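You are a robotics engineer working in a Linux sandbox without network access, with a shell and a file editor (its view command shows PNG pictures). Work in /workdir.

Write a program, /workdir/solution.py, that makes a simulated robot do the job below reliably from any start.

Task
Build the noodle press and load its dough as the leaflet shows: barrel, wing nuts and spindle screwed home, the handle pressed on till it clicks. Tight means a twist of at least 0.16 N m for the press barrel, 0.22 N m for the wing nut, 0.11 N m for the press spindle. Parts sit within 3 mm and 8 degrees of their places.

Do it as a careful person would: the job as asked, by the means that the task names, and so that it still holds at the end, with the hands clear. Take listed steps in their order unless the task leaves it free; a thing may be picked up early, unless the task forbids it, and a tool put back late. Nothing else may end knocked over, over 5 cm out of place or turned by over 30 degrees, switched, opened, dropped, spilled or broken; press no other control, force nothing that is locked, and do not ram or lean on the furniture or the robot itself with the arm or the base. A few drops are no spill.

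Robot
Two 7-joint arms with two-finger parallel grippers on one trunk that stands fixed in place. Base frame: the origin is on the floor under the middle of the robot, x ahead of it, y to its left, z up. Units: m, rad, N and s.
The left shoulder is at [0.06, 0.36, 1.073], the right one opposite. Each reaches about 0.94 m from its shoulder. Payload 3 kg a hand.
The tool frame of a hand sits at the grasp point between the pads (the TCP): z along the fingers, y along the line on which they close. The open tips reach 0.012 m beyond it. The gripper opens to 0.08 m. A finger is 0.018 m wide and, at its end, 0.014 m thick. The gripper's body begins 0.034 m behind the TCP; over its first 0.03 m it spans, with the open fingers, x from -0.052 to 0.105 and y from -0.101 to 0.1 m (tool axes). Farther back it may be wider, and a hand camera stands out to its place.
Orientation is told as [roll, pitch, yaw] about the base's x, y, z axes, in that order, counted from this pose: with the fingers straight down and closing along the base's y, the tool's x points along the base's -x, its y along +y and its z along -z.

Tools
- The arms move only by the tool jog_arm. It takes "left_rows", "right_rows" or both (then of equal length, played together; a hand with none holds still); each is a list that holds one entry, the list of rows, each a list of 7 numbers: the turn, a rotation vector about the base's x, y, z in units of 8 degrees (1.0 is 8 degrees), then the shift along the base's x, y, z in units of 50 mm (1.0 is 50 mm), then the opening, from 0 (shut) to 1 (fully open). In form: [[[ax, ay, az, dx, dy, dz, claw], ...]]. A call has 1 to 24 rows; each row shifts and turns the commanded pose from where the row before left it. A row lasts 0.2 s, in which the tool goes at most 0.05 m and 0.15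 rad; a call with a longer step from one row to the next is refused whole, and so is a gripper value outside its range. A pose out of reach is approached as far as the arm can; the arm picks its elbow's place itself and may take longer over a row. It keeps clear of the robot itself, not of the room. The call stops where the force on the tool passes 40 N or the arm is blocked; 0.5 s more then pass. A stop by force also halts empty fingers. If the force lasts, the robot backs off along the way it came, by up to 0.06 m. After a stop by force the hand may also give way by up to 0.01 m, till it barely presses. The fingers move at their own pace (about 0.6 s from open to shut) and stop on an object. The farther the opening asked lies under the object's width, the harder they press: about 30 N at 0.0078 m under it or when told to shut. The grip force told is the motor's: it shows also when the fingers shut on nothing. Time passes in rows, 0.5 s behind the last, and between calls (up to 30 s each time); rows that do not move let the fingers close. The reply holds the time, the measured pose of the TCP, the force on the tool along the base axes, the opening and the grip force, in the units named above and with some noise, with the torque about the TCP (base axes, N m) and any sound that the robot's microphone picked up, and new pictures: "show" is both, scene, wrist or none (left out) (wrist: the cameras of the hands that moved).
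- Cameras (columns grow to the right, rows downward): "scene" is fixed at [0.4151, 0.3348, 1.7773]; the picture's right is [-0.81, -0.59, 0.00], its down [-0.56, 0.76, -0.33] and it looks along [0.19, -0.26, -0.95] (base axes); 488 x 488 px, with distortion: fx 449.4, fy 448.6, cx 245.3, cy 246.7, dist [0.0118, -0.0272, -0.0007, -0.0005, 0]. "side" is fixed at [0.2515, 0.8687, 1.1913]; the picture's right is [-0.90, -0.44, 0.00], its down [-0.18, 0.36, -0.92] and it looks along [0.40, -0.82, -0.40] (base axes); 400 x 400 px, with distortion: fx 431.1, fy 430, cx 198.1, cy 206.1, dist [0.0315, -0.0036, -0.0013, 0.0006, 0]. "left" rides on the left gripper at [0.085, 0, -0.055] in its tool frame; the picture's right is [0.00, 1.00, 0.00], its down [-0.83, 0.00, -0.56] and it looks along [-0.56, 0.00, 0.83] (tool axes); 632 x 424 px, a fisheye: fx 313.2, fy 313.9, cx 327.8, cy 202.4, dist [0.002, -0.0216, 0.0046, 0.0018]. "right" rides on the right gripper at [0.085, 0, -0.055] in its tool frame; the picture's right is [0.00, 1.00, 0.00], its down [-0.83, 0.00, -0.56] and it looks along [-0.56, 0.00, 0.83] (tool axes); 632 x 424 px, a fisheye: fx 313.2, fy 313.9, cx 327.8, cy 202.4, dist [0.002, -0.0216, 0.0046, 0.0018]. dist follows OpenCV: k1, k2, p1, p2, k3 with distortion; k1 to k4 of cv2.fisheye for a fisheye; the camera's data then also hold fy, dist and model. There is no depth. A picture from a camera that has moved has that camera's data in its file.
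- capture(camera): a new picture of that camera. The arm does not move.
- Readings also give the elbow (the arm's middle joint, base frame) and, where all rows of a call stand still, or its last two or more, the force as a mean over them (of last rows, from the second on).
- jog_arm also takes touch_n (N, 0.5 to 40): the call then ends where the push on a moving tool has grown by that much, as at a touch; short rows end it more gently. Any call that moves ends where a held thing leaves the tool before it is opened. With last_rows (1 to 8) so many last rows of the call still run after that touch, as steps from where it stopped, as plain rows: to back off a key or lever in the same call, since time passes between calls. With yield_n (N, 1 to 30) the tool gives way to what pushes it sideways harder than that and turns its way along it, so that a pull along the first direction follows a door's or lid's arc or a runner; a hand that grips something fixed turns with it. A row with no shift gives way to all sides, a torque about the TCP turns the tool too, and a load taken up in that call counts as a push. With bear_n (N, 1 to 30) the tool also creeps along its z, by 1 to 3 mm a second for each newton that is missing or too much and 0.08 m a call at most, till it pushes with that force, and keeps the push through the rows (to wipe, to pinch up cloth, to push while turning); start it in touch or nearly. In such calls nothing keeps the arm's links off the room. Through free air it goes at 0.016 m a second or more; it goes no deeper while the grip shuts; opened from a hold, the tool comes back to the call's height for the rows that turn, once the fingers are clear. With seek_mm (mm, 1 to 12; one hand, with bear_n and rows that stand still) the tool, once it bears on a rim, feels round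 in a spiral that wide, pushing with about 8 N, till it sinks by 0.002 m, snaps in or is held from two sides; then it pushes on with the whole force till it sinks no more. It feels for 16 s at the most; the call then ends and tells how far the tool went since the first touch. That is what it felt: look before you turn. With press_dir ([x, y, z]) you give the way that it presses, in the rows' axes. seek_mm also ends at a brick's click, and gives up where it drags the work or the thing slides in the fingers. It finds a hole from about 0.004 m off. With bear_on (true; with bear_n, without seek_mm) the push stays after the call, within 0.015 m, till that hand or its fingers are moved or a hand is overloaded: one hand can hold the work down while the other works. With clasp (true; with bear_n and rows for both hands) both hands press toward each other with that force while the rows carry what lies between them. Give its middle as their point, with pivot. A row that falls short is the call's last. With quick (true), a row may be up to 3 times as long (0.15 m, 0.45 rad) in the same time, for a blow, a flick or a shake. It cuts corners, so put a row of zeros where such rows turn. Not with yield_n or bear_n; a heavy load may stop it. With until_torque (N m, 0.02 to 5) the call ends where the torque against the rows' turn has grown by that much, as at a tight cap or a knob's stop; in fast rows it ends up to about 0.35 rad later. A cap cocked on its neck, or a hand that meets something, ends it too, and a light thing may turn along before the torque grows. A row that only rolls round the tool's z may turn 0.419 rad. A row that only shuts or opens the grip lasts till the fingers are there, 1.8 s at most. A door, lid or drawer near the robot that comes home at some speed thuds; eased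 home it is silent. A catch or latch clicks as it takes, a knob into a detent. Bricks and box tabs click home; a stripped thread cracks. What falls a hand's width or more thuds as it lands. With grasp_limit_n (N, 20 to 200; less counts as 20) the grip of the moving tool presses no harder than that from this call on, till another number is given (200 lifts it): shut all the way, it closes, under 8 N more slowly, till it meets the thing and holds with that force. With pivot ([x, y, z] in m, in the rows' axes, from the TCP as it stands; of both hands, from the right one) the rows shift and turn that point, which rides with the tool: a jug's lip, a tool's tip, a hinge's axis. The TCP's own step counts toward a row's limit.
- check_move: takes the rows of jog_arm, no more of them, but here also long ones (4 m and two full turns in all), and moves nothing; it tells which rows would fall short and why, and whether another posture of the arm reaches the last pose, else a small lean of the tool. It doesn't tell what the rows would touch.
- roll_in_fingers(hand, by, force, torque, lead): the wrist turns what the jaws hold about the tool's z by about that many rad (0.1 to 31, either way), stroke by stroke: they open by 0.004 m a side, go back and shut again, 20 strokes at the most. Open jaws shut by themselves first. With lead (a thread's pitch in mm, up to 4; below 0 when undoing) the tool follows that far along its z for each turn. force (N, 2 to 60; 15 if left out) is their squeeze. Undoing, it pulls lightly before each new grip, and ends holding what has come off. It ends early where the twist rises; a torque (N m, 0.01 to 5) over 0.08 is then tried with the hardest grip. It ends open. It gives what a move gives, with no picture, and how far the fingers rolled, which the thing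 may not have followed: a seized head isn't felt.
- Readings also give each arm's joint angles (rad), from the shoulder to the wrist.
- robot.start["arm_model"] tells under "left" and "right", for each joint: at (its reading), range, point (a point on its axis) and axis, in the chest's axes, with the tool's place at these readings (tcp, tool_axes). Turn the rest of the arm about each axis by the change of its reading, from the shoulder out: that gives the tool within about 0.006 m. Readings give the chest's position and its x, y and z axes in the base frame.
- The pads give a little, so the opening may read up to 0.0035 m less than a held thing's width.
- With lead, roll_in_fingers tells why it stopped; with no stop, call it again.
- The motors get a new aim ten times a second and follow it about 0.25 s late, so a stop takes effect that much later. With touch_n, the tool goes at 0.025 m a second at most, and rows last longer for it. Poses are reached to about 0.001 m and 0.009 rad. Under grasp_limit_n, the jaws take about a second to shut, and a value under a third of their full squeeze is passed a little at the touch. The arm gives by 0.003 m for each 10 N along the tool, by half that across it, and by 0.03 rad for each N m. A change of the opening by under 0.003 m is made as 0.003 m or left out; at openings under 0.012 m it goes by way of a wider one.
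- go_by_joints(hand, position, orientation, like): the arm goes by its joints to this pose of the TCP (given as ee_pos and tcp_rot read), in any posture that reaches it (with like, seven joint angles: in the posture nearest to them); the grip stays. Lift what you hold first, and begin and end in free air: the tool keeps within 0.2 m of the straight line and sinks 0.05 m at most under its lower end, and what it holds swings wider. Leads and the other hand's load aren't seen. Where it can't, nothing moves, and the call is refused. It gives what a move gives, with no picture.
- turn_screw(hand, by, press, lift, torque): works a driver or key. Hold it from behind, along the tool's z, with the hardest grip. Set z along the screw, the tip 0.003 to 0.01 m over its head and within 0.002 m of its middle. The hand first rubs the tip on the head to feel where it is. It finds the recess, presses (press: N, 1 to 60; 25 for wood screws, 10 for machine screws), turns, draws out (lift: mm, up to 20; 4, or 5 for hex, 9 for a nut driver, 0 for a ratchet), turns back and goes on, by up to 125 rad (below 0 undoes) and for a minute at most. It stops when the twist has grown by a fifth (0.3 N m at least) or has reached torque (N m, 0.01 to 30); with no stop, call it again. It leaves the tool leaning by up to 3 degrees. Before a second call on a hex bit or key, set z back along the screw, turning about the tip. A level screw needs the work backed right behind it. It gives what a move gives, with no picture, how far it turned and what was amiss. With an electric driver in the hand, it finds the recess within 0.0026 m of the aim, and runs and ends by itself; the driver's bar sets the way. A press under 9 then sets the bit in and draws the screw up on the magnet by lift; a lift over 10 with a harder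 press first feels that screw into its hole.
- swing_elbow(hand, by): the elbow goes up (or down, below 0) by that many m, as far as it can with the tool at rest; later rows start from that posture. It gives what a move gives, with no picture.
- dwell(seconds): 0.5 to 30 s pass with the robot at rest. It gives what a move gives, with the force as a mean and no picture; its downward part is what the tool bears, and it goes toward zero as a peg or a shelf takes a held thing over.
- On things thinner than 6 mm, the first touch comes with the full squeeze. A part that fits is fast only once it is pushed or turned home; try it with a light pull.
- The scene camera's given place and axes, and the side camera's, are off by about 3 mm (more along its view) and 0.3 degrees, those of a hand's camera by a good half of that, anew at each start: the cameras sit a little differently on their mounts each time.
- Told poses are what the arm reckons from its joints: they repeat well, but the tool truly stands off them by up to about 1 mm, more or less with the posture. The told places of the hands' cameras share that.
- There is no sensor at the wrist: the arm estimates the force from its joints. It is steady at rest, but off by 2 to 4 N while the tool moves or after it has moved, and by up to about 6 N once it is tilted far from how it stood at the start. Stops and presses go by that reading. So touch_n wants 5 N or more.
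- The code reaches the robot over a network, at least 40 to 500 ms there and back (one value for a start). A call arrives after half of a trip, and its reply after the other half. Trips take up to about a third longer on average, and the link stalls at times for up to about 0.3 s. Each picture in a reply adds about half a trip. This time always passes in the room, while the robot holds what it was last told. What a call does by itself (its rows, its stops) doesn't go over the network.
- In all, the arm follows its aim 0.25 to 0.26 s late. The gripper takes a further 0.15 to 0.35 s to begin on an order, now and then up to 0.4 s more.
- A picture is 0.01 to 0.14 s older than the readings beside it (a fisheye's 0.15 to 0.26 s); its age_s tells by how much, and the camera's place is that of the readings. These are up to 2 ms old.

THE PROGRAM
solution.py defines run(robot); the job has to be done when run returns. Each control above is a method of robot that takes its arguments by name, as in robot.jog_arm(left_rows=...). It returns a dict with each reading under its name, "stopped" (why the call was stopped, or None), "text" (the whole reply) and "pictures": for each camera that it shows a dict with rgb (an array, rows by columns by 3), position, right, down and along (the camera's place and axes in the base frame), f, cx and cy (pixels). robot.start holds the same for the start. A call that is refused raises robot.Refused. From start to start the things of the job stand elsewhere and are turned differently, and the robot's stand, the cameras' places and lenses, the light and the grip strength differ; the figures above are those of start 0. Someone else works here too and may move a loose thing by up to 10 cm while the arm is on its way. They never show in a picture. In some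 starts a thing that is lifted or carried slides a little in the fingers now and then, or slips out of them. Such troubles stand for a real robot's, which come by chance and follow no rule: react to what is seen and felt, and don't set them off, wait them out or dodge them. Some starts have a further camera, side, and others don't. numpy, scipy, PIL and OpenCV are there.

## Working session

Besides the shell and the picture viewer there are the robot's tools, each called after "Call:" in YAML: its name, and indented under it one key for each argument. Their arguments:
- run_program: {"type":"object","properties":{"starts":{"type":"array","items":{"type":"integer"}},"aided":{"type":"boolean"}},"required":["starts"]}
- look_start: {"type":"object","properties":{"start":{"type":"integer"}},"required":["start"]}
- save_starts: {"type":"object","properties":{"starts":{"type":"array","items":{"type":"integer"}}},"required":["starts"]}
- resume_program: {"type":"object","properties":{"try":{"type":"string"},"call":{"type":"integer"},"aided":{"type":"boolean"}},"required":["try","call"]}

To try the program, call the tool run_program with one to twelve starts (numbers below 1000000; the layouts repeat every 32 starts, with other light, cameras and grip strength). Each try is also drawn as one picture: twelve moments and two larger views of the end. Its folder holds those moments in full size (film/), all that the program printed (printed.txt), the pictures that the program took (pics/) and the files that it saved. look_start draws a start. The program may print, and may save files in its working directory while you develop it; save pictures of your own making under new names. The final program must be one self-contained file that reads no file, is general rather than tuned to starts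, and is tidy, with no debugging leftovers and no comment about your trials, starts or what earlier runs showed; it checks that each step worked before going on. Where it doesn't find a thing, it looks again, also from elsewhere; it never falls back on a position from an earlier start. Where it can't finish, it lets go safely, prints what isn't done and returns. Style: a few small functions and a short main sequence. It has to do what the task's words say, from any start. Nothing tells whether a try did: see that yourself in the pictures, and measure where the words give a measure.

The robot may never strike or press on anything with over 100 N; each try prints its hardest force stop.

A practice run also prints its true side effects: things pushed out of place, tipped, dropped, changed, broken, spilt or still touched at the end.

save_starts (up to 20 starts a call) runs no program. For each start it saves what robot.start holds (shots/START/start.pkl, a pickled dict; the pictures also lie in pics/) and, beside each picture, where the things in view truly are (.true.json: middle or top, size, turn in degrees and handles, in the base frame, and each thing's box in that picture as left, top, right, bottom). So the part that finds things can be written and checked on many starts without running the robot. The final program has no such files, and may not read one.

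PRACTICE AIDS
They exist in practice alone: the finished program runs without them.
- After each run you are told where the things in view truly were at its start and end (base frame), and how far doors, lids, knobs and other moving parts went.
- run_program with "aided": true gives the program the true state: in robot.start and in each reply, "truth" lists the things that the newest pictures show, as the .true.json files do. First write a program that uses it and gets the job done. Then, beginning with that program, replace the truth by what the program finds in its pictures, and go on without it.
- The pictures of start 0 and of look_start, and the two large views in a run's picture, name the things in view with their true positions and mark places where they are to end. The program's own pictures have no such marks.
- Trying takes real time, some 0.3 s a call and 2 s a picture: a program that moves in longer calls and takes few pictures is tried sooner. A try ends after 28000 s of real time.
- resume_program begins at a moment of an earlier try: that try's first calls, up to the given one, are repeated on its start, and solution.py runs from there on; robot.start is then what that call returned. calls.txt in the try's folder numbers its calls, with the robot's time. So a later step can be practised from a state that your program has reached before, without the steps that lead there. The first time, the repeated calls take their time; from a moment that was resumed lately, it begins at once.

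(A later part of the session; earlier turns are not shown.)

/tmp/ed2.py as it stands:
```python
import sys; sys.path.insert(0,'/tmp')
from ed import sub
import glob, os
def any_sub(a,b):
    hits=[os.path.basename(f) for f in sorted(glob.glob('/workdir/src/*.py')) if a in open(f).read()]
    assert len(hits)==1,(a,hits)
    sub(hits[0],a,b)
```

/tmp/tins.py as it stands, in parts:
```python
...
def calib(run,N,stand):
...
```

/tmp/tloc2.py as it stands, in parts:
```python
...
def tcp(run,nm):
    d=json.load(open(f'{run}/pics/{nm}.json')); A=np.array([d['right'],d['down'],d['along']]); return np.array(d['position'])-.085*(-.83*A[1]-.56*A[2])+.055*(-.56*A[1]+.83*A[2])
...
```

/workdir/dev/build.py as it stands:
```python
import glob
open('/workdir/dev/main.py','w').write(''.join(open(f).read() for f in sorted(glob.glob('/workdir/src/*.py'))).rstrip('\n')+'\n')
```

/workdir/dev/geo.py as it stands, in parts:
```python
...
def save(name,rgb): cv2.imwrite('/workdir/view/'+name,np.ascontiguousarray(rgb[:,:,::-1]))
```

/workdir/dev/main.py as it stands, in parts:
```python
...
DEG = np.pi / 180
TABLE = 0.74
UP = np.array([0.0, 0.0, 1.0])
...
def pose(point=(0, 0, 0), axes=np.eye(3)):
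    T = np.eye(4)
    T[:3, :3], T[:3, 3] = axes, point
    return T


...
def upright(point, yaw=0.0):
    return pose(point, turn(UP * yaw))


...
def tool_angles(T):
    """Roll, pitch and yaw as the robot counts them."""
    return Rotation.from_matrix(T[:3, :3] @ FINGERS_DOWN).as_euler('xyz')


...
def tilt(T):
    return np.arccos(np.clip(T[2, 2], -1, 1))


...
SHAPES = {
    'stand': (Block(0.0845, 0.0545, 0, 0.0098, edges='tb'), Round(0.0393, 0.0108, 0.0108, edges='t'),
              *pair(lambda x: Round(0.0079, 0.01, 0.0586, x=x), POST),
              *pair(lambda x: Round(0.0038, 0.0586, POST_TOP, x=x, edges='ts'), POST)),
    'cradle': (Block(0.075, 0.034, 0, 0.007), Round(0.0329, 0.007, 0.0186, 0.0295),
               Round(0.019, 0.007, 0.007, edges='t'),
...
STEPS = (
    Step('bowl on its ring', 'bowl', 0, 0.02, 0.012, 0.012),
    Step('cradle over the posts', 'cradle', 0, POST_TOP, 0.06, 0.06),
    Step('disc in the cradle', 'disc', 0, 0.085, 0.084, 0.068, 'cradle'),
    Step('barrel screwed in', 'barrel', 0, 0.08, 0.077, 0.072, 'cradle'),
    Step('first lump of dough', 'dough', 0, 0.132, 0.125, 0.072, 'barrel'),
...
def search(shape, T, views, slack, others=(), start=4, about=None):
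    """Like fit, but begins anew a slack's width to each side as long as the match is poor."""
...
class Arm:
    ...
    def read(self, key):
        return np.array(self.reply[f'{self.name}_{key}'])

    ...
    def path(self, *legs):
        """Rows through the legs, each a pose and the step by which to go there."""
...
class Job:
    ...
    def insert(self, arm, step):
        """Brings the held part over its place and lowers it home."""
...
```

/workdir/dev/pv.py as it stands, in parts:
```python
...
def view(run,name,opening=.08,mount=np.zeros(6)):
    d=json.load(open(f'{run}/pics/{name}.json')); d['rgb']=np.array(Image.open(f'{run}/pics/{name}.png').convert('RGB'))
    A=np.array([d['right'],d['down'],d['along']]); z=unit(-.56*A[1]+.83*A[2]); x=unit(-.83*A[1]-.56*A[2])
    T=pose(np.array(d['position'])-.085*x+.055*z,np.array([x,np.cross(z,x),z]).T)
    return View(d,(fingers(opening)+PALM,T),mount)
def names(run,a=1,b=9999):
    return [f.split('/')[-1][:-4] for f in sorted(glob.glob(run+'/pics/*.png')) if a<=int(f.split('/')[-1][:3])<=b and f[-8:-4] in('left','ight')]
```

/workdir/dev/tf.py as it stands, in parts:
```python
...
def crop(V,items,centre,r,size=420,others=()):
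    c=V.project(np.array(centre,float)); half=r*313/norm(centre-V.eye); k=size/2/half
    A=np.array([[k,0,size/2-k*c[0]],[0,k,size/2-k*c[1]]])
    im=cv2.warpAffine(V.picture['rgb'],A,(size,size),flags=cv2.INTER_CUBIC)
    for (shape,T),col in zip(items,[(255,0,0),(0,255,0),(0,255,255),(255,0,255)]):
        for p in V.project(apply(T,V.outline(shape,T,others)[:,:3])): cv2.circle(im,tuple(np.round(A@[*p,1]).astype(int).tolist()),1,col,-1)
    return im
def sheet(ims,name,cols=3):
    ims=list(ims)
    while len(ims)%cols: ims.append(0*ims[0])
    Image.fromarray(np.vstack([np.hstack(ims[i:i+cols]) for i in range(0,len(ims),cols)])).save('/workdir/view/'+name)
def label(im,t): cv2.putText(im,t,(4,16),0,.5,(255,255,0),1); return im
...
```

```bash
cd /workdir && cat > /tmp/tdo.py <<'EOF'
import sys,pickle; sys.path.insert(0,'/workdir/dev'); sys.path.insert(0,'/tmp')
src=open('/tmp/tins.py').read().split('res=[]')[0]; exec(src)
from tf import crop,sheet,label
ims=[]
for s,xy,yaw in ((305,(.674,.048),-90),(302,(.661,.055),-97),(308,(.652,.061),-101),(313,(.675,.049),-82)):
    run='/workdir/runs/042_start%d'%s; N=names(run,20); S=upright((*xy,TABLE),yaw*DEG); MT,_=calib(run,N,S)
    Pn=np.array([tcp(run,n) for n in N]); k=0
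    for i,nm in enumerate(N):
        if nm[4:]=='right' and abs(Pn[i,2]-.908)<.004 and norm(Pn[i,:2]-S[:2,3])<.02 and k<2 and Pn[i+1,2]>.99:
            st=STEPS[4+k]; k+=1; out=[]
            for j,op in ((i,.039),(i+1,.056)):
                v=view(run,N[j],op,MT['right'])
                held=pose((*Pn[i,:2],Pn[i,2]-.021))
                B=search(SHAPES['barrel'],S@pose((0,0,.072)),[v],(.002,.002,0,0,0,0),[(SHAPES['dough'],held)] if j==i else [])[0]
                T=held if j==i else pose([*B[:2,3],TABLE+st.seat]); o=[] if j==i else [(SHAPES['barrel'],B)]
                F,sc=search(SHAPES['dough'],T,[v],(.002,.002,.001,0,0,0),o,start=4)
                out.append('%s %s %.2f'%(N[j][:3],((F-B)[:2,3]*1e3).round(1),sc))
                if s==305 or (s==308 and k==2): ims.append(label(crop(v,[(SHAPES['dough'],F),(SHAPES['barrel'][:1],B)],F[:3,3]+UP*.02,.04),'%d %s'%(s,N[j])))
            print(s,k,'tcp-axis',((Pn[i,:2]-B[:2,3])*1e3).round(1),'held',out[0],'lying',out[1],'yaw',round(tool_angles(v.hand[1])[2]/DEG))
sheet(ims,'dough305.png',3)
EOF
python3 /tmp/tdo.py
```

```text
305 1 tcp-axis [-1.  -0.2] held 182 [-4.5 -1.1] 0.36 lying 186 [-0.4 -1.9] 0.63 yaw 51
305 2 tcp-axis [ 0.2 -0.4] held 224 [-2.7 -1.4] 0.36 lying 229 [-2.5 -1.1] 0.71 yaw 55
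302 1 tcp-axis [ 0.7 -0.3] held 181 [-4.4 -2.4] 0.33 lying 186 [-2.1  0.3] 0.55 yaw 49
302 2 tcp-axis [ 0.6 -0.5] held 199 [-2.3 -2.3] 0.29 lying 203 [-1.8  2.5] 0.50 yaw 44
308 1 tcp-axis [0.3 0.1] held 184 [-1.5 -2.5] 0.36 lying 189 [-1.1 -1.6] 0.65 yaw 45
308 2 tcp-axis [0.7 0.2] held 202 [-3.4 -0.1] 0.32 lying 206 [ 0.1 -0.9] 0.55 yaw 45
313 1 tcp-axis [0.  0.1] held 228 [-2.3 -2.2] 0.30 lying 232 [-0.9 -1.8] 0.73 yaw 64
313 2 tcp-axis [0.2 0.4] held 245 [ 0.1 -3.2] 0.27 lying 249 [ 0.1 -0.7] 0.63 yaw 64
```

View /workdir/view/dough305.png

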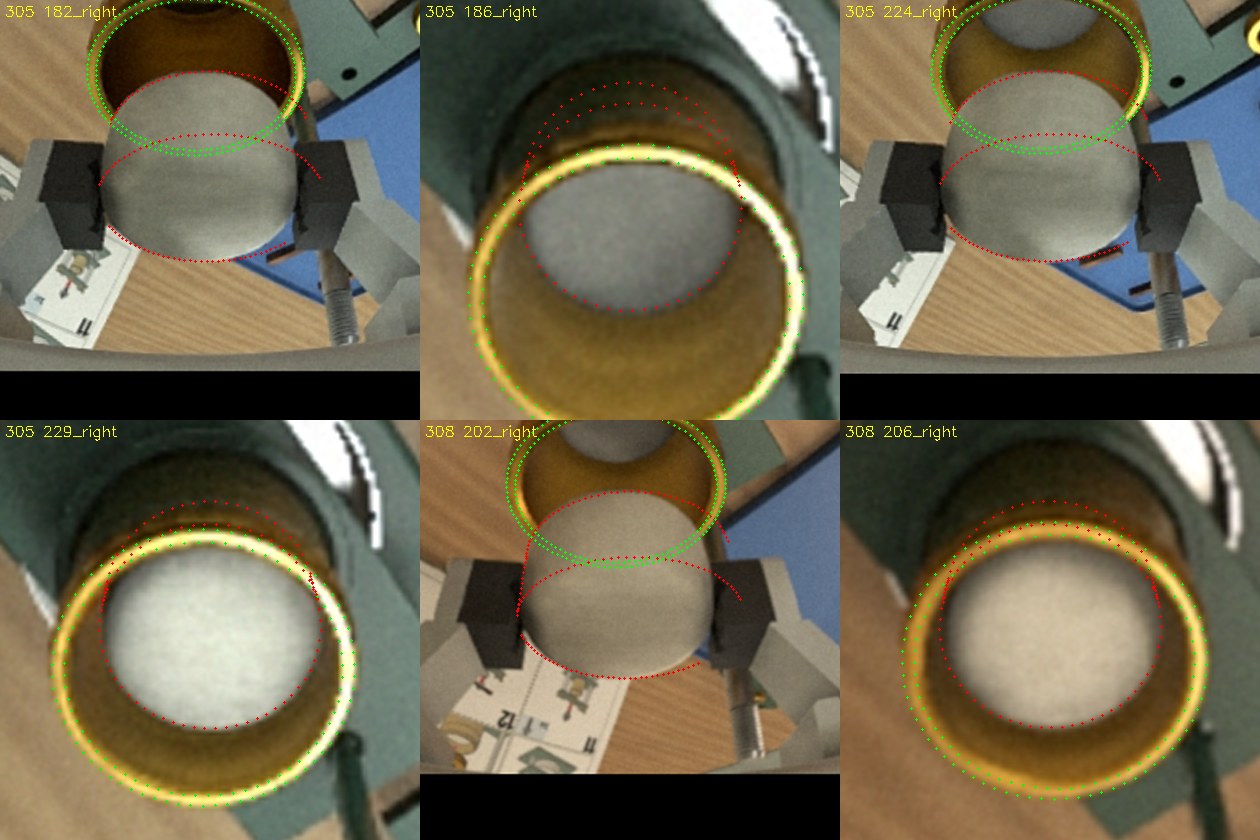

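Call:
run_program:
  starts: [322,341,357,370,393,416,428,440]

```text
start 322: the program ran to its end; ended at 1063 s after 412 calls; force stops 0; side effects: none; picture: runs/043_start322/film.png
truly, at the start (base frame, m): press stand middle [0.778, -0.028, 0.832], turned -82.0 degrees; noodle bowl middle [0.781, 0.308, 0.762], turned -84.0 degrees; barrel cradle middle [0.645, 0.281, 0.762], turned 146.0 degrees; noodle disc middle [0.695, 0.135, 0.755], turned -84.0 degrees; press piston middle [0.65, -0.385, 0.758], turned -90.0 degrees; press bridge middle [0.925, 0.333, 0.755], turned 101.0 degrees; dough lump middle [0.65, -0.217, 0.756], turned -90.0 degrees; spacer tube middle [0.845, -0.21, 0.789], turned -90.0 degrees; dough lump middle [0.65, -0.292, 0.756], turned -90.0 degrees; spacer tube middle [0.845, -0.265, 0.789], turned -90.0 degrees; press barrel middle [0.789, 0.173, 0.774], turned -84.0 degrees; wing nut middle [0.74, -0.215, 0.754], turned -90.0 degrees; wing nut middle [0.74, -0.38, 0.754], turned -90.0 degrees; press spindle middle [0.765, -0.305, 0.782], turned -90.0 degrees; press handle middle [0.845, -0.355, 0.753], turned -90.0 degrees; blue tray middle [0.771, 0.231, 0.746], turned -84.0 degrees
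truly, at the end (base frame, m): press stand middle [0.724, -0.028, 0.832], turned -80.0 degrees; noodle bowl middle [0.723, -0.028, 0.77], turned -129.0 degrees; barrel cradle middle [0.724, -0.028, 0.809], turned 101.0 degrees; noodle disc middle [0.725, -0.029, 0.81], turned -13.0 degrees; press piston middle [0.724, -0.029, 0.874], turned -35.0 degrees; press bridge middle [0.725, -0.028, 0.907], turned 100.0 degrees; dough lump middle [0.725, -0.026, 0.848], turned -50.0 degrees; spacer tube middle [0.735, -0.087, 0.853], turned -77.0 degrees; dough lump middle [0.725, -0.028, 0.824], turned -55.0 degrees; spacer tube middle [0.713, 0.031, 0.853], turned -66.0 degrees; press barrel middle [0.724, -0.028, 0.842], turned -136.0 degrees; wing nut middle [0.735, -0.087, 0.918], turned -37.0 degrees; wing nut middle [0.714, 0.031, 0.918], turned 97.0 degrees; press spindle middle [0.725, -0.028, 0.928], turned 82.0 degrees; press handle middle [0.725, -0.028, 0.961], turned -80.0 degrees; red tray middle [0.745, -0.3, 0.755], turned -90.0 degrees
Looking again: the bridge needs another grip.
The press is built and loaded.

start 341: the program ran to its end; ended at 983 s after 387 calls; force stops 0; side effects: none; picture: runs/043_start341/film.png
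truly, at the start (base frame, m): press stand middle [0.526, 0.055, 0.832], turned -80.0 degrees; noodle bowl middle [0.544, 0.407, 0.762], turned -102.0 degrees; barrel cradle middle [0.412, 0.389, 0.762], turned -124.0 degrees; noodle disc middle [0.41, 0.268, 0.755], turned -102.0 degrees; press piston middle [0.4, -0.285, 0.758], turned -90.0 degrees; press bridge middle [0.459, 0.196, 0.755], turned -12.0 degrees; dough lump middle [0.4, -0.117, 0.756], turned -90.0 degrees; spacer tube middle [0.595, -0.11, 0.789], turned -90.0 degrees; dough lump middle [0.4, -0.192, 0.756], turned -90.0 degrees; spacer tube middle [0.595, -0.165, 0.789], turned -90.0 degrees; press barrel middle [0.511, 0.276, 0.774], turned -102.0 degrees; wing nut middle [0.49, -0.115, 0.754], turned -90.0 degrees; wing nut middle [0.49, -0.28, 0.754], turned -90.0 degrees; press spindle middle [0.515, -0.205, 0.782], turned -90.0 degrees; press handle middle [0.595, -0.255, 0.753], turned -90.0 degrees; red tray middle [0.495, -0.2, 0.755], turned -90.0 degrees
truly, at the end (base frame, m): press stand middle [0.526, 0.054, 0.832], turned -81.0 degrees; noodle bowl middle [0.526, 0.055, 0.77], turned 161.0 degrees; barrel cradle middle [0.526, 0.055, 0.809], turned -81.0 degrees; noodle disc middle [0.527, 0.054, 0.81], turned 167.0 degrees; press piston middle [0.526, 0.054, 0.874], turned -51.0 degrees; press bridge middle [0.526, 0.055, 0.907], turned 98.0 degrees; dough lump middle [0.526, 0.055, 0.848], turned -71.0 degrees; spacer tube middle [0.535, -0.005, 0.853], turned -109.0 degrees; dough lump middle [0.526, 0.054, 0.824], turned -67.0 degrees; spacer tube middle [0.517, 0.114, 0.853], turned -52.0 degrees; press barrel middle [0.526, 0.055, 0.842], turned -159.0 degrees; wing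 nut middle [0.535, -0.005, 0.918], turned -17.0 degrees; wing nut middle [0.517, 0.114, 0.918], turned 107.0 degrees; press spindle middle [0.526, 0.055, 0.928], turned 85.0 degrees; press handle middle [0.526, 0.055, 0.961], turned -81.0 degrees; blue tray middle [0.511, 0.337, 0.746], turned -102.0 degrees
The press is built and loaded.

start 357: the program ran to its end; ended at 1011 s after 369 calls; force stops 0; side effects: none; picture: runs/043_start357/film.png
truly, at the start (base frame, m): press stand middle [0.526, 0.063, 0.832], turned -95.0 degrees; noodle bowl middle [0.505, 0.41, 0.762], turned -90.0 degrees; barrel cradle middle [0.402, 0.374, 0.762], turned -90.0 degrees; noodle disc middle [0.403, 0.246, 0.755], turned -90.0 degrees; press piston middle [0.4, -0.285, 0.758], turned -90.0 degrees; press bridge middle [0.488, 0.496, 0.749], turned -176.0 degrees; dough lump middle [0.4, -0.117, 0.756], turned -90.0 degrees; spacer tube middle [0.595, -0.11, 0.789], turned -90.0 degrees; dough lump middle [0.4, -0.192, 0.756], turned -90.0 degrees; spacer tube middle [0.595, -0.165, 0.789], turned -90.0 degrees; press barrel middle [0.5, 0.275, 0.774], turned -90.0 degrees; wing nut middle [0.49, -0.115, 0.754], turned -90.0 degrees; wing nut middle [0.49, -0.28, 0.754], turned -90.0 degrees; press spindle middle [0.515, -0.205, 0.782], turned -90.0 degrees; press handle middle [0.595, -0.255, 0.753], turned -90.0 degrees; red tray middle [0.495, -0.2, 0.755], turned -90.0 degrees
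truly, at the end (base frame, m): press stand middle [0.527, 0.063, 0.832], turned -97.0 degrees; noodle bowl middle [0.526, 0.063, 0.77], turned -143.0 degrees; barrel cradle middle [0.527, 0.063, 0.809], turned -96.0 degrees; noodle disc middle [0.528, 0.062, 0.81], turned -125.0 degrees; press piston middle [0.527, 0.063, 0.874], turned -66.0 degrees; press bridge middle [0.528, 0.063, 0.907], turned 83.0 degrees; dough lump middle [0.527, 0.063, 0.848], turned -86.0 degrees; spacer tube middle [0.521, 0.003, 0.853], turned -62.0 degrees; dough lump middle [0.527, 0.063, 0.824], turned -87.0 degrees; spacer tube middle [0.534, 0.123, 0.853], turned -55.0 degrees; press barrel middle [0.527, 0.063, 0.842], turned -166.0 degrees; wing nut middle [0.52, 0.003, 0.918], turned -27.0 degrees; wing nut middle [0.534, 0.122, 0.918], turned -56.0 degrees; press spindle middle [0.528, 0.063, 0.928], turned 83.0 degrees; press handle middle [0.528, 0.063, 0.961], turned -97.0 degrees; blue tray middle [0.488, 0.336, 0.746], turned -90.0 degrees
The press is built and loaded.

start 370: the program ran to its end; ended at 1005 s after 388 calls; force stops 0; side effects: none; picture: runs/043_start370/film.png
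truly, at the start (base frame, m): press stand middle [0.741, 0.051, 0.832], turned -71.0 degrees; noodle bowl middle [0.723, 0.426, 0.762], turned -95.0 degrees; barrel cradle middle [0.592, 0.474, 0.762], turned 66.0 degrees; noodle disc middle [0.605, 0.274, 0.755], turned -95.0 degrees; press piston middle [0.598, -0.283, 0.758], turned -91.0 degrees; press bridge middle [0.866, 0.447, 0.76], turned 176.0 degrees; dough lump middle [0.601, -0.115, 0.756], turned -91.0 degrees; spacer tube middle [0.796, -0.111, 0.789], turned -91.0 degrees; dough lump middle [0.6, -0.19, 0.756], turned -91.0 degrees; spacer tube middle [0.795, -0.166, 0.789], turned -91.0 degrees; press barrel middle [0.704, 0.292, 0.774], turned -95.0 degrees; wing nut middle [0.691, -0.114, 0.754], turned -91.0 degrees; wing nut middle [0.688, -0.279, 0.754], turned -91.0 degrees; press spindle middle [0.714, -0.205, 0.782], turned -91.0 degrees; press handle middle [0.794, -0.256, 0.753], turned -91.0 degrees; red tray middle [0.694, -0.199, 0.755], turned -91.0 degrees
truly, at the end (base frame, m): press stand middle [0.689, 0.053, 0.832], turned -72.0 degrees; noodle bowl middle [0.688, 0.053, 0.77], turned -121.0 degrees; barrel cradle middle [0.688, 0.054, 0.809], turned 109.0 degrees; noodle disc middle [0.689, 0.053, 0.81], turned -112.0 degrees; press piston middle [0.688, 0.054, 0.874], turned -148.0 degrees; press bridge middle [0.689, 0.053, 0.907], turned 108.0 degrees; dough lump middle [0.688, 0.053, 0.848], turned -53.0 degrees; spacer tube middle [0.708, -0.004, 0.853], turned -76.0 degrees; dough lump middle [0.69, 0.052, 0.824], turned -44.0 degrees; spacer tube middle [0.67, 0.111, 0.853], turned -64.0 degrees; press barrel middle [0.688, 0.054, 0.842], turned -150.0 degrees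; wing nut middle [0.708, -0.004, 0.918], turned -34.0 degrees; wing nut middle [0.67, 0.11, 0.918], turned 113.0 degrees; press spindle middle [0.689, 0.053, 0.928], turned 78.0 degrees; press handle middle [0.689, 0.053, 0.961], turned -72.0 degrees; blue tray middle [0.698, 0.353, 0.746], turned -95.0 degrees
The press is built and loaded.

start 393: the program ran to its end; ended at 977 s after 394 calls; force stops 0; side effects: none; picture: runs/043_start393/film.png
truly, at the start (base frame, m): press stand middle [0.76, 0.076, 0.832], turned -115.0 degrees; noodle bowl middle [0.722, 0.419, 0.762], turned -92.0 degrees; barrel cradle middle [0.597, 0.408, 0.762], turned -81.0 degrees; noodle disc middle [0.612, 0.261, 0.755], turned -92.0 degrees; press piston middle [0.6, -0.285, 0.758], turned -90.0 degrees; press bridge middle [0.893, 0.419, 0.749], turned 69.0 degrees; dough lump middle [0.6, -0.117, 0.756], turned -90.0 degrees; spacer tube middle [0.795, -0.11, 0.789], turned -90.0 degrees; dough lump middle [0.6, -0.192, 0.756], turned -90.0 degrees; spacer tube middle [0.795, -0.165, 0.789], turned -90.0 degrees; press barrel middle [0.71, 0.285, 0.774], turned -92.0 degrees; wing nut middle [0.69, -0.115, 0.754], turned -90.0 degrees; wing nut middle [0.69, -0.28, 0.754], turned -90.0 degrees; press spindle middle [0.715, -0.205, 0.782], turned -90.0 degrees; press handle middle [0.795, -0.255, 0.753], turned -90.0 degrees; red tray middle [0.695, -0.2, 0.755], turned -90.0 degrees
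truly, at the end (base frame, m): press stand middle [0.642, 0.054, 0.832], turned -115.0 degrees; noodle bowl middle [0.642, 0.055, 0.77], turned -172.0 degrees; barrel cradle middle [0.641, 0.054, 0.809], turned -115.0 degrees; noodle disc middle [0.641, 0.053, 0.81], turned -43.0 degrees; press piston middle [0.641, 0.054, 0.874], turned -77.0 degrees; press bridge middle [0.641, 0.055, 0.907], turned 65.0 degrees; dough lump middle [0.641, 0.054, 0.848], turned -96.0 degrees; spacer tube middle [0.617, 0.0, 0.853], turned -79.0 degrees; dough lump middle [0.641, 0.054, 0.824], turned -90.0 degrees; spacer tube middle [0.667, 0.109, 0.853], turned -64.0 degrees; press barrel middle [0.641, 0.054, 0.842], turned -150.0 degrees; wing nut middle [0.616, 0.0, 0.918], turned -23.0 degrees; wing nut middle [0.667, 0.109, 0.918], turned -74.0 degrees; press spindle middle [0.641, 0.055, 0.928], turned 79.0 degrees; press handle middle [0.641, 0.055, 0.961], turned -116.0 degrees; blue tray middle [0.701, 0.345, 0.746], turned -92.0 degrees
The press is built and loaded.

start 416: the program ran to its end; ended at 1012 s after 386 calls; force stops 0; side effects: none; picture: runs/043_start416/film.png
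truly, at the start (base frame, m): press stand middle [0.747, 0.067, 0.832], turned -88.0 degrees; noodle bowl middle [0.73, 0.398, 0.762], turned -96.0 degrees; barrel cradle middle [0.582, 0.164, 0.758], turned 25.0 degrees; noodle disc middle [0.611, 0.246, 0.755], turned -95.0 degrees; press piston middle [0.6, -0.285, 0.758], turned -90.0 degrees; press bridge middle [0.566, 0.423, 0.762], turned 51.0 degrees; dough lump middle [0.6, -0.117, 0.756], turned -90.0 degrees; spacer tube middle [0.795, -0.11, 0.789], turned -90.0 degrees; dough lump middle [0.6, -0.192, 0.756], turned -90.0 degrees; spacer tube middle [0.795, -0.165, 0.789], turned -90.0 degrees; press barrel middle [0.711, 0.264, 0.774], turned -96.0 degrees; wing nut middle [0.69, -0.115, 0.754], turned -90.0 degrees; wing nut middle [0.69, -0.28, 0.754], turned -90.0 degrees; press spindle middle [0.715, -0.205, 0.782], turned -90.0 degrees; press handle middle [0.795, -0.255, 0.753], turned -90.0 degrees; blue tray middle [0.705, 0.325, 0.746], turned -96.0 degrees
truly, at the end (base frame, m): press stand middle [0.675, 0.034, 0.832], turned -90.0 degrees; noodle bowl middle [0.675, 0.035, 0.77], turned -136.0 degrees; barrel cradle middle [0.674, 0.034, 0.809], turned 90.0 degrees; noodle disc middle [0.675, 0.033, 0.81], turned -125.0 degrees; press piston middle [0.674, 0.033, 0.874], turned -55.0 degrees; press bridge middle [0.674, 0.034, 0.907], turned 90.0 degrees; dough lump middle [0.674, 0.036, 0.848], turned -70.0 degrees; spacer tube middle [0.674, 0.094, 0.853], turned -74.0 degrees; dough lump middle [0.674, 0.034, 0.824], turned -65.0 degrees; spacer tube middle [0.675, -0.026, 0.853], turned -90.0 degrees; press barrel middle [0.674, 0.034, 0.842], turned -120.0 degrees; wing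 nut middle [0.675, -0.026, 0.918], turned -38.0 degrees; wing nut middle [0.675, 0.094, 0.918], turned 109.0 degrees; press spindle middle [0.674, 0.034, 0.928], turned 78.0 degrees; press handle middle [0.674, 0.034, 0.961], turned -90.0 degrees; blue tray middle [0.705, 0.325, 0.746], turned -96.0 degrees
The press is built and loaded.

start 428: the program ran to its end; ended at 933 s after 364 calls; force stops 0; side effects: none; picture: runs/043_start428/film.png
truly, at the start (base frame, m): press stand middle [0.616, 0.07, 0.832], turned -107.0 degrees; noodle bowl middle [0.639, 0.446, 0.762], turned -88.0 degrees; barrel cradle middle [0.496, 0.474, 0.762], turned -97.0 degrees; noodle disc middle [0.543, 0.279, 0.755], turned -88.0 degrees; press piston middle [0.5, -0.285, 0.758], turned -90.0 degrees; press bridge middle [0.755, 0.38, 0.762], turned 127.0 degrees; dough lump middle [0.5, -0.117, 0.756], turned -90.0 degrees; spacer tube middle [0.695, -0.11, 0.789], turned -90.0 degrees; dough lump middle [0.5, -0.192, 0.756], turned -90.0 degrees; spacer tube middle [0.695, -0.165, 0.789], turned -90.0 degrees; press barrel middle [0.639, 0.311, 0.774], turned -88.0 degrees; wing nut middle [0.59, -0.115, 0.754], turned -90.0 degrees; wing nut middle [0.59, -0.28, 0.754], turned -90.0 degrees; press spindle middle [0.615, -0.205, 0.782], turned -90.0 degrees; press handle middle [0.695, -0.255, 0.753], turned -90.0 degrees; red tray middle [0.595, -0.2, 0.755], turned -90.0 degrees
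truly, at the end (base frame, m): press stand middle [0.617, 0.068, 0.832], turned -108.0 degrees; noodle bowl middle [0.616, 0.069, 0.77], turned -158.0 degrees; barrel cradle middle [0.616, 0.067, 0.809], turned -109.0 degrees; noodle disc middle [0.617, 0.067, 0.81], turned -140.0 degrees; press piston middle [0.616, 0.067, 0.874], turned -73.0 degrees; press bridge middle [0.617, 0.068, 0.907], turned 72.0 degrees; dough lump middle [0.616, 0.068, 0.848], turned -93.0 degrees; spacer tube middle [0.599, 0.011, 0.853], turned -64.0 degrees; dough lump middle [0.615, 0.069, 0.824], turned -88.0 degrees; spacer tube middle [0.636, 0.125, 0.853], turned -61.0 degrees; press barrel middle [0.616, 0.067, 0.842], turned 179.0 degrees; wing nut middle [0.636, 0.125, 0.918], turned -28.0 degrees; wing nut middle [0.598, 0.011, 0.918], turned 104.0 degrees; press spindle middle [0.617, 0.068, 0.928], turned 85.0 degrees; press handle middle [0.617, 0.068, 0.961], turned -108.0 degrees; blue tray middle [0.624, 0.371, 0.746], turned -88.0 degrees
The press is built and loaded.

start 440: the program ran to its end; ended at 1108 s after 394 calls; force stops 0; side effects: none; picture: runs/043_start440/film.png
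truly, at the start (base frame, m): press stand middle [0.768, 0.073, 0.832], turned -99.0 degrees; noodle bowl middle [0.716, 0.416, 0.762], turned -91.0 degrees; barrel cradle middle [0.561, 0.385, 0.762], turned 72.0 degrees; noodle disc middle [0.611, 0.254, 0.755], turned -91.0 degrees; press piston middle [0.6, -0.285, 0.758], turned -90.0 degrees; press bridge middle [0.863, 0.443, 0.759], turned -39.0 degrees; dough lump middle [0.6, -0.117, 0.756], turned -90.0 degrees; spacer tube middle [0.795, -0.11, 0.789], turned -90.0 degrees; dough lump middle [0.6, -0.192, 0.756], turned -90.0 degrees; spacer tube middle [0.795, -0.165, 0.789], turned -90.0 degrees; press barrel middle [0.708, 0.281, 0.774], turned -91.0 degrees; wing nut middle [0.69, -0.115, 0.754], turned -90.0 degrees; wing nut middle [0.69, -0.28, 0.754], turned -90.0 degrees; press spindle middle [0.715, -0.205, 0.782], turned -90.0 degrees; press handle middle [0.795, -0.255, 0.753], turned -90.0 degrees; red tray middle [0.695, -0.2, 0.755], turned -90.0 degrees
truly, at the end (base frame, m): press stand middle [0.65, 0.056, 0.832], turned -100.0 degrees; noodle bowl middle [0.651, 0.055, 0.77], turned -150.0 degrees; barrel cradle middle [0.65, 0.056, 0.809], turned 80.0 degrees; noodle disc middle [0.65, 0.055, 0.81], turned -135.0 degrees; press piston middle [0.65, 0.055, 0.874], turned -65.0 degrees; press bridge middle [0.65, 0.055, 0.907], turned -100.0 degrees; dough lump middle [0.649, 0.057, 0.848], turned -79.0 degrees; spacer tube middle [0.641, -0.003, 0.853], turned -67.0 degrees; dough lump middle [0.65, 0.056, 0.824], turned -80.0 degrees; spacer tube middle [0.661, 0.115, 0.853], turned -64.0 degrees; press barrel middle [0.65, 0.056, 0.842], turned -165.0 degrees; wing nut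 middle [0.64, -0.003, 0.918], turned -31.0 degrees; wing nut middle [0.661, 0.115, 0.918], turned -72.0 degrees; press spindle middle [0.65, 0.055, 0.928], turned 81.0 degrees; press handle middle [0.65, 0.055, 0.961], turned -100.0 degrees; blue tray middle [0.697, 0.341, 0.746], turned -91.0 degrees
The press is built and loaded.
```

```bash
cd /workdir; for d in runs/042_start* runs/043_start*; do cmp -s $d/solution.py solution.py && echo -n "same "; done; echo; wc -l solution.py; grep -nE "open\(|pickle|import |truth|\.load|imread|imwrite" solution.py; grep -n "print(" solution.py; grep -niE "#.*(trial|start [0-9]|run0|earlier|debug)" solution.py; python3 -m pyflakes solution.py 2>&1 | head; python3 - <<'EOF'
import re,collections
s=open('/workdir/solution.py').read()
c=collections.Counter(re.findall(r'\w+',s))
print('unused:',[n for n in re.findall(r'def (\w+)',s)+re.findall(r'^([A-Z_]+)\b',s,re.M) if c[n]<2 and n not in('run','__init__')])
EOF
python3 - <<'EOF'
import glob,numpy as np,cv2
from PIL import Image
T=[]
for d in sorted(glob.glob('/workdir/runs/04[23]_start*')):
    f=sorted(glob.glob(d+'/pics/*_right.png'))[-1]; im=np.array(Image.open(f).convert('RGB'))[20:400,130:510].copy()
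    im=cv2.resize(im,(320,320),interpolation=cv2.INTER_AREA); cv2.putText(im,d[-3:],(5,18),0,.6,(255,255,0),2); T.append(im)
Image.fromarray(np.vstack([np.hstack(T[i:i+4]) for i in (0,4,8)])).save('/workdir/view/final12.png')
EOF
```

```text
same same same same same same same same same same same same 
1402 solution.py
7:from collections import namedtuple
8:from functools import lru_cache
9:from itertools import product
11:import cv2
12:import numpy as np
13:from numpy.linalg import inv, norm
14:from scipy.spatial.transform import Rotation
1376:                print(f'Looking again: {reason}.')
1396:        print('The press is built and loaded.')
1398:        print(f'Stopped: {reason}. Not done: ' + ', '.join(step.name for step in job.steps) + '.')
1402:        print(f'The hands could not be taken away: {reason}.')
python3.13: No module named pyflakes
unused: ['tilt']
```

View /workdir/view/final12.png

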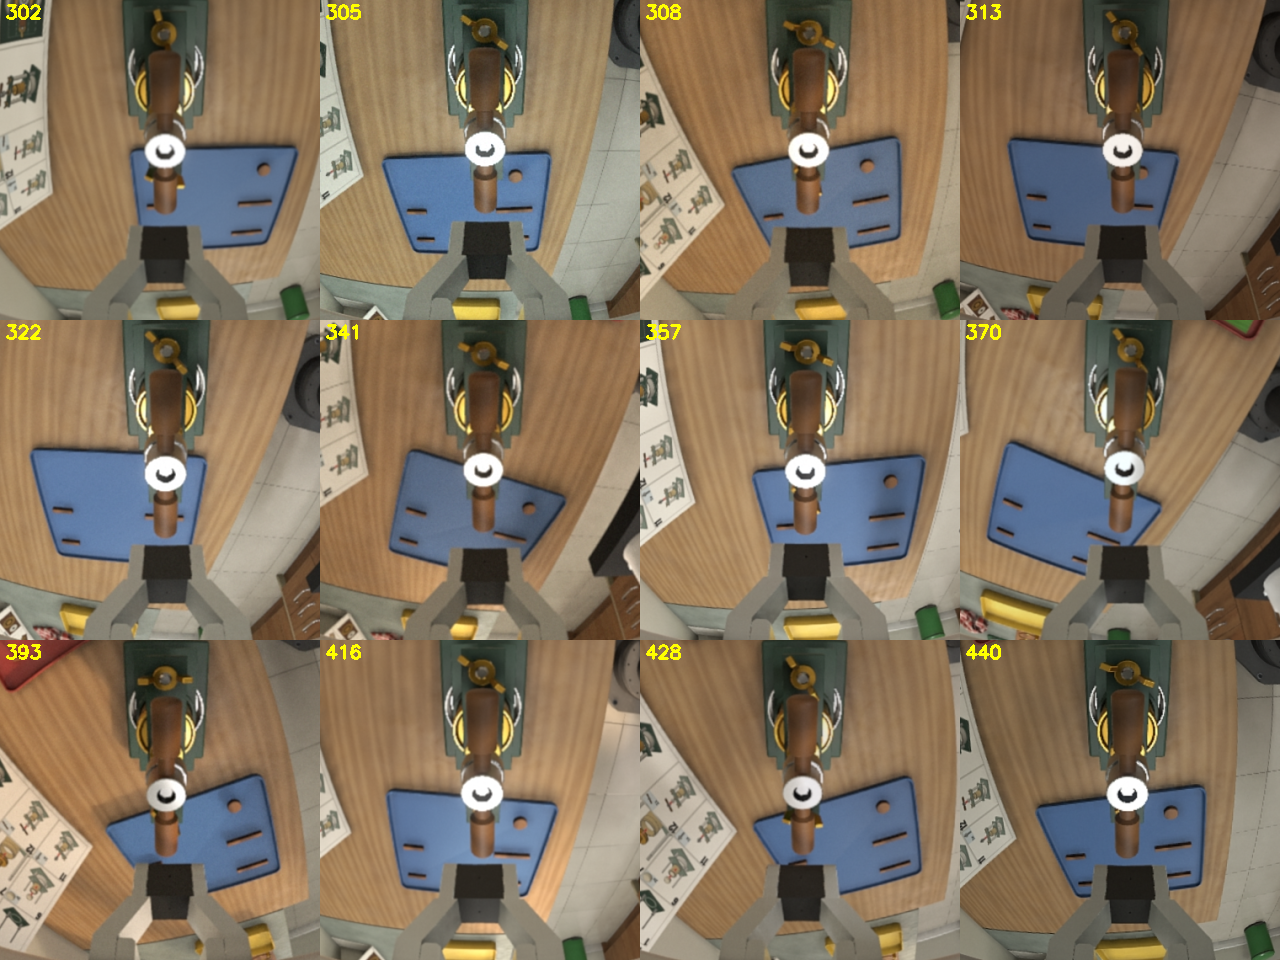

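```bash
cd /workdir && python3 - <<'EOF'
import sys; sys.path.insert(0,'/tmp')
from ed2 import any_sub
any_sub('''def tilt(T):
    return np.arccos(np.clip(T[2, 2], -1, 1))


''','')
EOF
python3 dev/build.py; diff dev/solution_v42.py dev/main.py; python3 - <<'EOF'
import ast,builtins
s=open('/workdir/dev/main.py').read(); t=ast.parse(s)
loads={n.id for n in ast.walk(t) if isinstance(n,ast.Name) and isinstance(n.ctx,ast.Load)}|{n.attr for n in ast.walk(t) if isinstance(n,ast.Attribute) and isinstance(n.ctx,ast.Load)}
stores={n.id for n in ast.walk(t) if isinstance(n,ast.Name) and isinstance(n.ctx,ast.Store)}|{n.name for n in ast.walk(t) if isinstance(n,(ast.FunctionDef,ast.ClassDef))}
attrs={n.attr for n in ast.walk(t) if isinstance(n,ast.Attribute) and isinstance(n.ctx,ast.Store)}
print('never read:',sorted((stores|attrs)-loads))
for f in ast.walk(t):
    if isinstance(f,ast.FunctionDef):
        L={n.id for n in ast.walk(f) if isinstance(n,ast.Name) and isinstance(n.ctx,ast.Load)}
        S={n.id for n in ast.walk(f) if isinstance(n,ast.Name) and isinstance(n.ctx,ast.Store)}|{a.arg for a in f.args.args}
        if S-L-{'_','self'}: print(f.name,S-L-{'_','self'})
args={a.arg for n in ast.walk(t) if isinstance(n,ast.arguments) for a in n.args+[x for x in (n.vararg,n.kwarg) if x]}
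imp={(a.asname or a.name) for n in ast.walk(t) if isinstance(n,(ast.Import,ast.ImportFrom)) for a in n.names}
names={n.id for n in ast.walk(t) if isinstance(n,ast.Name) and isinstance(n.ctx,ast.Load)}
print('undefined:',names-stores-args-imp-set(dir(builtins)),'unused imports:',imp-names)
EOF
OMP_NUM_THREADS=1 python3 dev/mock.py 2 2>&1 | tail -3
```

```text
87,90d86
< def tilt(T):
<     return np.arccos(np.clip(T[2, 2], -1, 1))
< 
< 
never read: ['_', '__init__', 'run']
outline {'eye'}
undefined: set() unused imports: set()
Looking again: the bridge needs another grip.
The press is built and loaded.
2 402 calls 897 s [-0.05 -0.01]
```

```bash
cd /workdir && cp dev/main.py solution.py && cp dev/main.py dev/solution_v43.py
```

```text
(no output)
```

Call:
run_program:
  starts: [449,452,462,467]

```text
start 449: the program ran to its end; ended at 934 s after 365 calls; force stops 0; side effects: none; picture: runs/044_start449/film.png
truly, at the start (base frame, m): press stand middle [0.662, 0.059, 0.832], turned -66.0 degrees; noodle bowl middle [0.601, 0.415, 0.762], turned -86.0 degrees; barrel cradle middle [0.474, 0.181, 0.76], turned -44.0 degrees; noodle disc middle [0.509, 0.245, 0.755], turned -86.0 degrees; press piston middle [0.5, -0.285, 0.758], turned -90.0 degrees; press bridge middle [0.713, 0.293, 0.762], turned 106.0 degrees; dough lump middle [0.5, -0.117, 0.756], turned -90.0 degrees; spacer tube middle [0.695, -0.11, 0.789], turned -90.0 degrees; dough lump middle [0.5, -0.192, 0.756], turned -90.0 degrees; spacer tube middle [0.695, -0.165, 0.789], turned -90.0 degrees; press barrel middle [0.604, 0.28, 0.774], turned -86.0 degrees; wing nut middle [0.59, -0.115, 0.754], turned -90.0 degrees; wing nut middle [0.59, -0.28, 0.754],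 turned -90.0 degrees; press spindle middle [0.615, -0.205, 0.782], turned -90.0 degrees; press handle middle [0.695, -0.255, 0.753], turned -90.0 degrees; blue tray middle [0.588, 0.339, 0.746], turned -86.0 degrees
truly, at the end (base frame, m): press stand middle [0.661, 0.058, 0.832], turned -66.0 degrees; noodle bowl middle [0.661, 0.057, 0.77], turned -112.0 degrees; barrel cradle middle [0.661, 0.058, 0.809], turned -65.0 degrees; noodle disc middle [0.661, 0.057, 0.81], turned -96.0 degrees; press piston middle [0.661, 0.058, 0.874], turned -31.0 degrees; press bridge middle [0.66, 0.059, 0.907], turned 114.0 degrees; dough lump middle [0.659, 0.06, 0.848], turned -51.0 degrees; spacer tube middle [0.685, 0.004, 0.853], turned -68.0 degrees; dough lump middle [0.659, 0.059, 0.824], turned -41.0 degrees; spacer tube middle [0.636, 0.113, 0.853], turned -62.0 degrees; press barrel middle [0.661, 0.058, 0.842], turned -133.0 degrees; wing nut middle [0.685, 0.003, 0.918], turned -41.0 degrees; wing nut middle [0.636, 0.113, 0.918], turned 120.0 degrees; press spindle middle [0.66, 0.059, 0.928], turned 82.0 degrees; press handle middle [0.66, 0.059, 0.961], turned -66.0 degrees; blue tray middle [0.588, 0.339, 0.746], turned -86.0 degrees
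The press is built and loaded.

start 452: the program ran to its end; ended at 1056 s after 410 calls; force stops 0; side effects: none; picture: runs/044_start452/film.png
truly, at the start (base frame, m): press stand middle [0.798, -0.041, 0.832], turned -88.0 degrees; noodle bowl middle [0.761, 0.327, 0.762], turned -88.0 degrees; barrel cradle middle [0.623, 0.082, 0.759], turned -61.0 degrees; noodle disc middle [0.663, 0.161, 0.755], turned -88.0 degrees; press piston middle [0.65, -0.385, 0.758], turned -90.0 degrees; press bridge middle [0.878, 0.157, 0.762], turned 57.0 degrees; dough lump middle [0.65, -0.217, 0.756], turned -90.0 degrees; spacer tube middle [0.845, -0.21, 0.789], turned -90.0 degrees; dough lump middle [0.65, -0.292, 0.756], turned -90.0 degrees; spacer tube middle [0.845, -0.265, 0.789], turned -90.0 degrees; press barrel middle [0.759, 0.192, 0.774], turned -88.0 degrees; wing nut middle [0.74, -0.215, 0.754], turned -90.0 degrees; wing nut middle [0.74, -0.38, 0.754], turned -90.0 degrees; press spindle middle [0.765, -0.305, 0.782], turned -90.0 degrees; press handle middle [0.845, -0.355, 0.753], turned -90.0 degrees; red tray middle [0.745, -0.3, 0.755], turned -90.0 degrees
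truly, at the end (base frame, m): press stand middle [0.726, -0.035, 0.832], turned -88.0 degrees; noodle bowl middle [0.726, -0.034, 0.77], turned -142.0 degrees; barrel cradle middle [0.726, -0.035, 0.809], turned -87.0 degrees; noodle disc middle [0.726, -0.035, 0.81], turned -115.0 degrees; press piston middle [0.726, -0.035, 0.874], turned -43.0 degrees; press bridge middle [0.725, -0.035, 0.907], turned 92.0 degrees; dough lump middle [0.728, -0.036, 0.848], turned -64.0 degrees; spacer tube middle [0.727, -0.095, 0.853], turned -80.0 degrees; dough lump middle [0.726, -0.035, 0.824], turned -63.0 degrees; spacer tube middle [0.724, 0.024, 0.853], turned -69.0 degrees; press barrel middle [0.726, -0.035, 0.842], turned -150.0 degrees; wing nut middle [0.728, -0.095, 0.918], turned -46.0 degrees; wing nut middle [0.724, 0.025, 0.918], turned 105.0 degrees; press spindle middle [0.725, -0.035, 0.928], turned 82.0 degrees; press handle middle [0.725, -0.035, 0.961], turned -88.0 degrees; red tray middle [0.745, -0.3, 0.755], turned -90.0 degrees
Looking again: the cradle was cleared away.
The press is built and loaded.

start 462: the program ran to its end; ended at 958 s after 397 calls; force stops 0; side effects: none; picture: runs/044_start462/film.png
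truly, at the start (base frame, m): press stand middle [0.682, 0.077, 0.832], turned -94.0 degrees; noodle bowl middle [0.63, 0.412, 0.762], turned -95.0 degrees; barrel cradle middle [0.498, 0.416, 0.762], turned 45.0 degrees; noodle disc middle [0.512, 0.259, 0.755], turned -95.0 degrees; press piston middle [0.5, -0.285, 0.758], turned -90.0 degrees; press bridge middle [0.747, 0.397, 0.762], turned 98.0 degrees; dough lump middle [0.5, -0.117, 0.756], turned -90.0 degrees; spacer tube middle [0.695, -0.11, 0.789], turned -90.0 degrees; dough lump middle [0.5, -0.192, 0.756], turned -90.0 degrees; spacer tube middle [0.695, -0.165, 0.789], turned -90.0 degrees; press barrel middle [0.611, 0.278, 0.774], turned -95.0 degrees; wing nut middle [0.59, -0.115, 0.754], turned -90.0 degrees; wing nut middle [0.59, -0.28, 0.754], turned -90.0 degrees; press spindle middle [0.615, -0.205, 0.782], turned -90.0 degrees; press handle middle [0.695, -0.255, 0.753], turned -90.0 degrees; blue tray middle [0.605, 0.339, 0.746], turned -95.0 degrees
truly, at the end (base frame, m): press stand middle [0.65, 0.067, 0.832], turned -94.0 degrees; noodle bowl middle [0.65, 0.067, 0.77], turned 147.0 degrees; barrel cradle middle [0.65, 0.066, 0.809], turned 86.0 degrees; noodle disc middle [0.65, 0.067, 0.81], turned -129.0 degrees; press piston middle [0.649, 0.066, 0.874], turned -59.0 degrees; press bridge middle [0.65, 0.067, 0.907], turned 85.0 degrees; dough lump middle [0.649, 0.069, 0.848], turned -79.0 degrees; spacer tube middle [0.645, 0.008, 0.853], turned -70.0 degrees; dough lump middle [0.65, 0.069, 0.824], turned -70.0 degrees; spacer tube middle [0.655, 0.127, 0.853], turned -61.0 degrees; press barrel middle [0.65, 0.066, 0.842], turned -169.0 degrees; wing nut middle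 [0.655, 0.127, 0.918], turned -29.0 degrees; wing nut middle [0.646, 0.007, 0.918], turned 102.0 degrees; press spindle middle [0.65, 0.067, 0.928], turned 82.0 degrees; press handle middle [0.65, 0.067, 0.961], turned -95.0 degrees; blue tray middle [0.605, 0.339, 0.746], turned -95.0 degrees
The press is built and loaded.

start 467: the program ran to its end; ended at 891 s after 384 calls; force stops 0; side effects: none; picture: runs/044_start467/film.png
truly, at the start (base frame, m): press stand middle [0.684, 0.06, 0.832], turned -97.0 degrees; noodle bowl middle [0.608, 0.412, 0.762], turned -87.0 degrees; barrel cradle middle [0.532, 0.078, 0.749], turned 96.0 degrees; noodle disc middle [0.515, 0.243, 0.755], turned -87.0 degrees; press piston middle [0.5, -0.285, 0.758], turned -90.0 degrees; press bridge middle [0.752, 0.272, 0.76], turned 80.0 degrees; dough lump middle [0.5, -0.117, 0.756], turned -90.0 degrees; spacer tube middle [0.695, -0.11, 0.789], turned -90.0 degrees; dough lump middle [0.5, -0.192, 0.756], turned -90.0 degrees; spacer tube middle [0.695, -0.165, 0.789], turned -90.0 degrees; press barrel middle [0.61, 0.277, 0.774], turned -87.0 degrees; wing nut middle [0.59, -0.115, 0.754], turned -90.0 degrees; wing nut middle [0.59, -0.28, 0.754], turned -90.0 degrees; press spindle middle [0.615, -0.205, 0.782], turned -90.0 degrees; press handle middle [0.695, -0.255, 0.753], turned -90.0 degrees; red tray middle [0.595, -0.2, 0.755], turned -90.0 degrees
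truly, at the end (base frame, m): press stand middle [0.652, 0.056, 0.832], turned -97.0 degrees; noodle bowl middle [0.651, 0.056, 0.77], turned -144.0 degrees; barrel cradle middle [0.652, 0.055, 0.809], turned 84.0 degrees; noodle disc middle [0.653, 0.054, 0.81], turned -123.0 degrees; press piston middle [0.652, 0.054, 0.874], turned -62.0 degrees; press bridge middle [0.652, 0.056, 0.907], turned 83.0 degrees; dough lump middle [0.652, 0.056, 0.848], turned -82.0 degrees; spacer tube middle [0.645, -0.003, 0.853], turned -103.0 degrees; dough lump middle [0.652, 0.055, 0.824], turned -77.0 degrees; spacer tube middle [0.66, 0.116, 0.853], turned -65.0 degrees; press barrel middle [0.652, 0.055, 0.842], turned -164.0 degrees; wing nut middle [0.66, 0.116, 0.918], turned -24.0 degrees; wing nut middle [0.645, -0.004, 0.918], turned 107.0 degrees; press spindle middle [0.652, 0.056, 0.928], turned 82.0 degrees; press handle middle [0.652, 0.056, 0.961], turned -97.0 degrees; blue tray middle [0.594, 0.336, 0.746], turned -87.0 degrees
The press is built and loaded.
```

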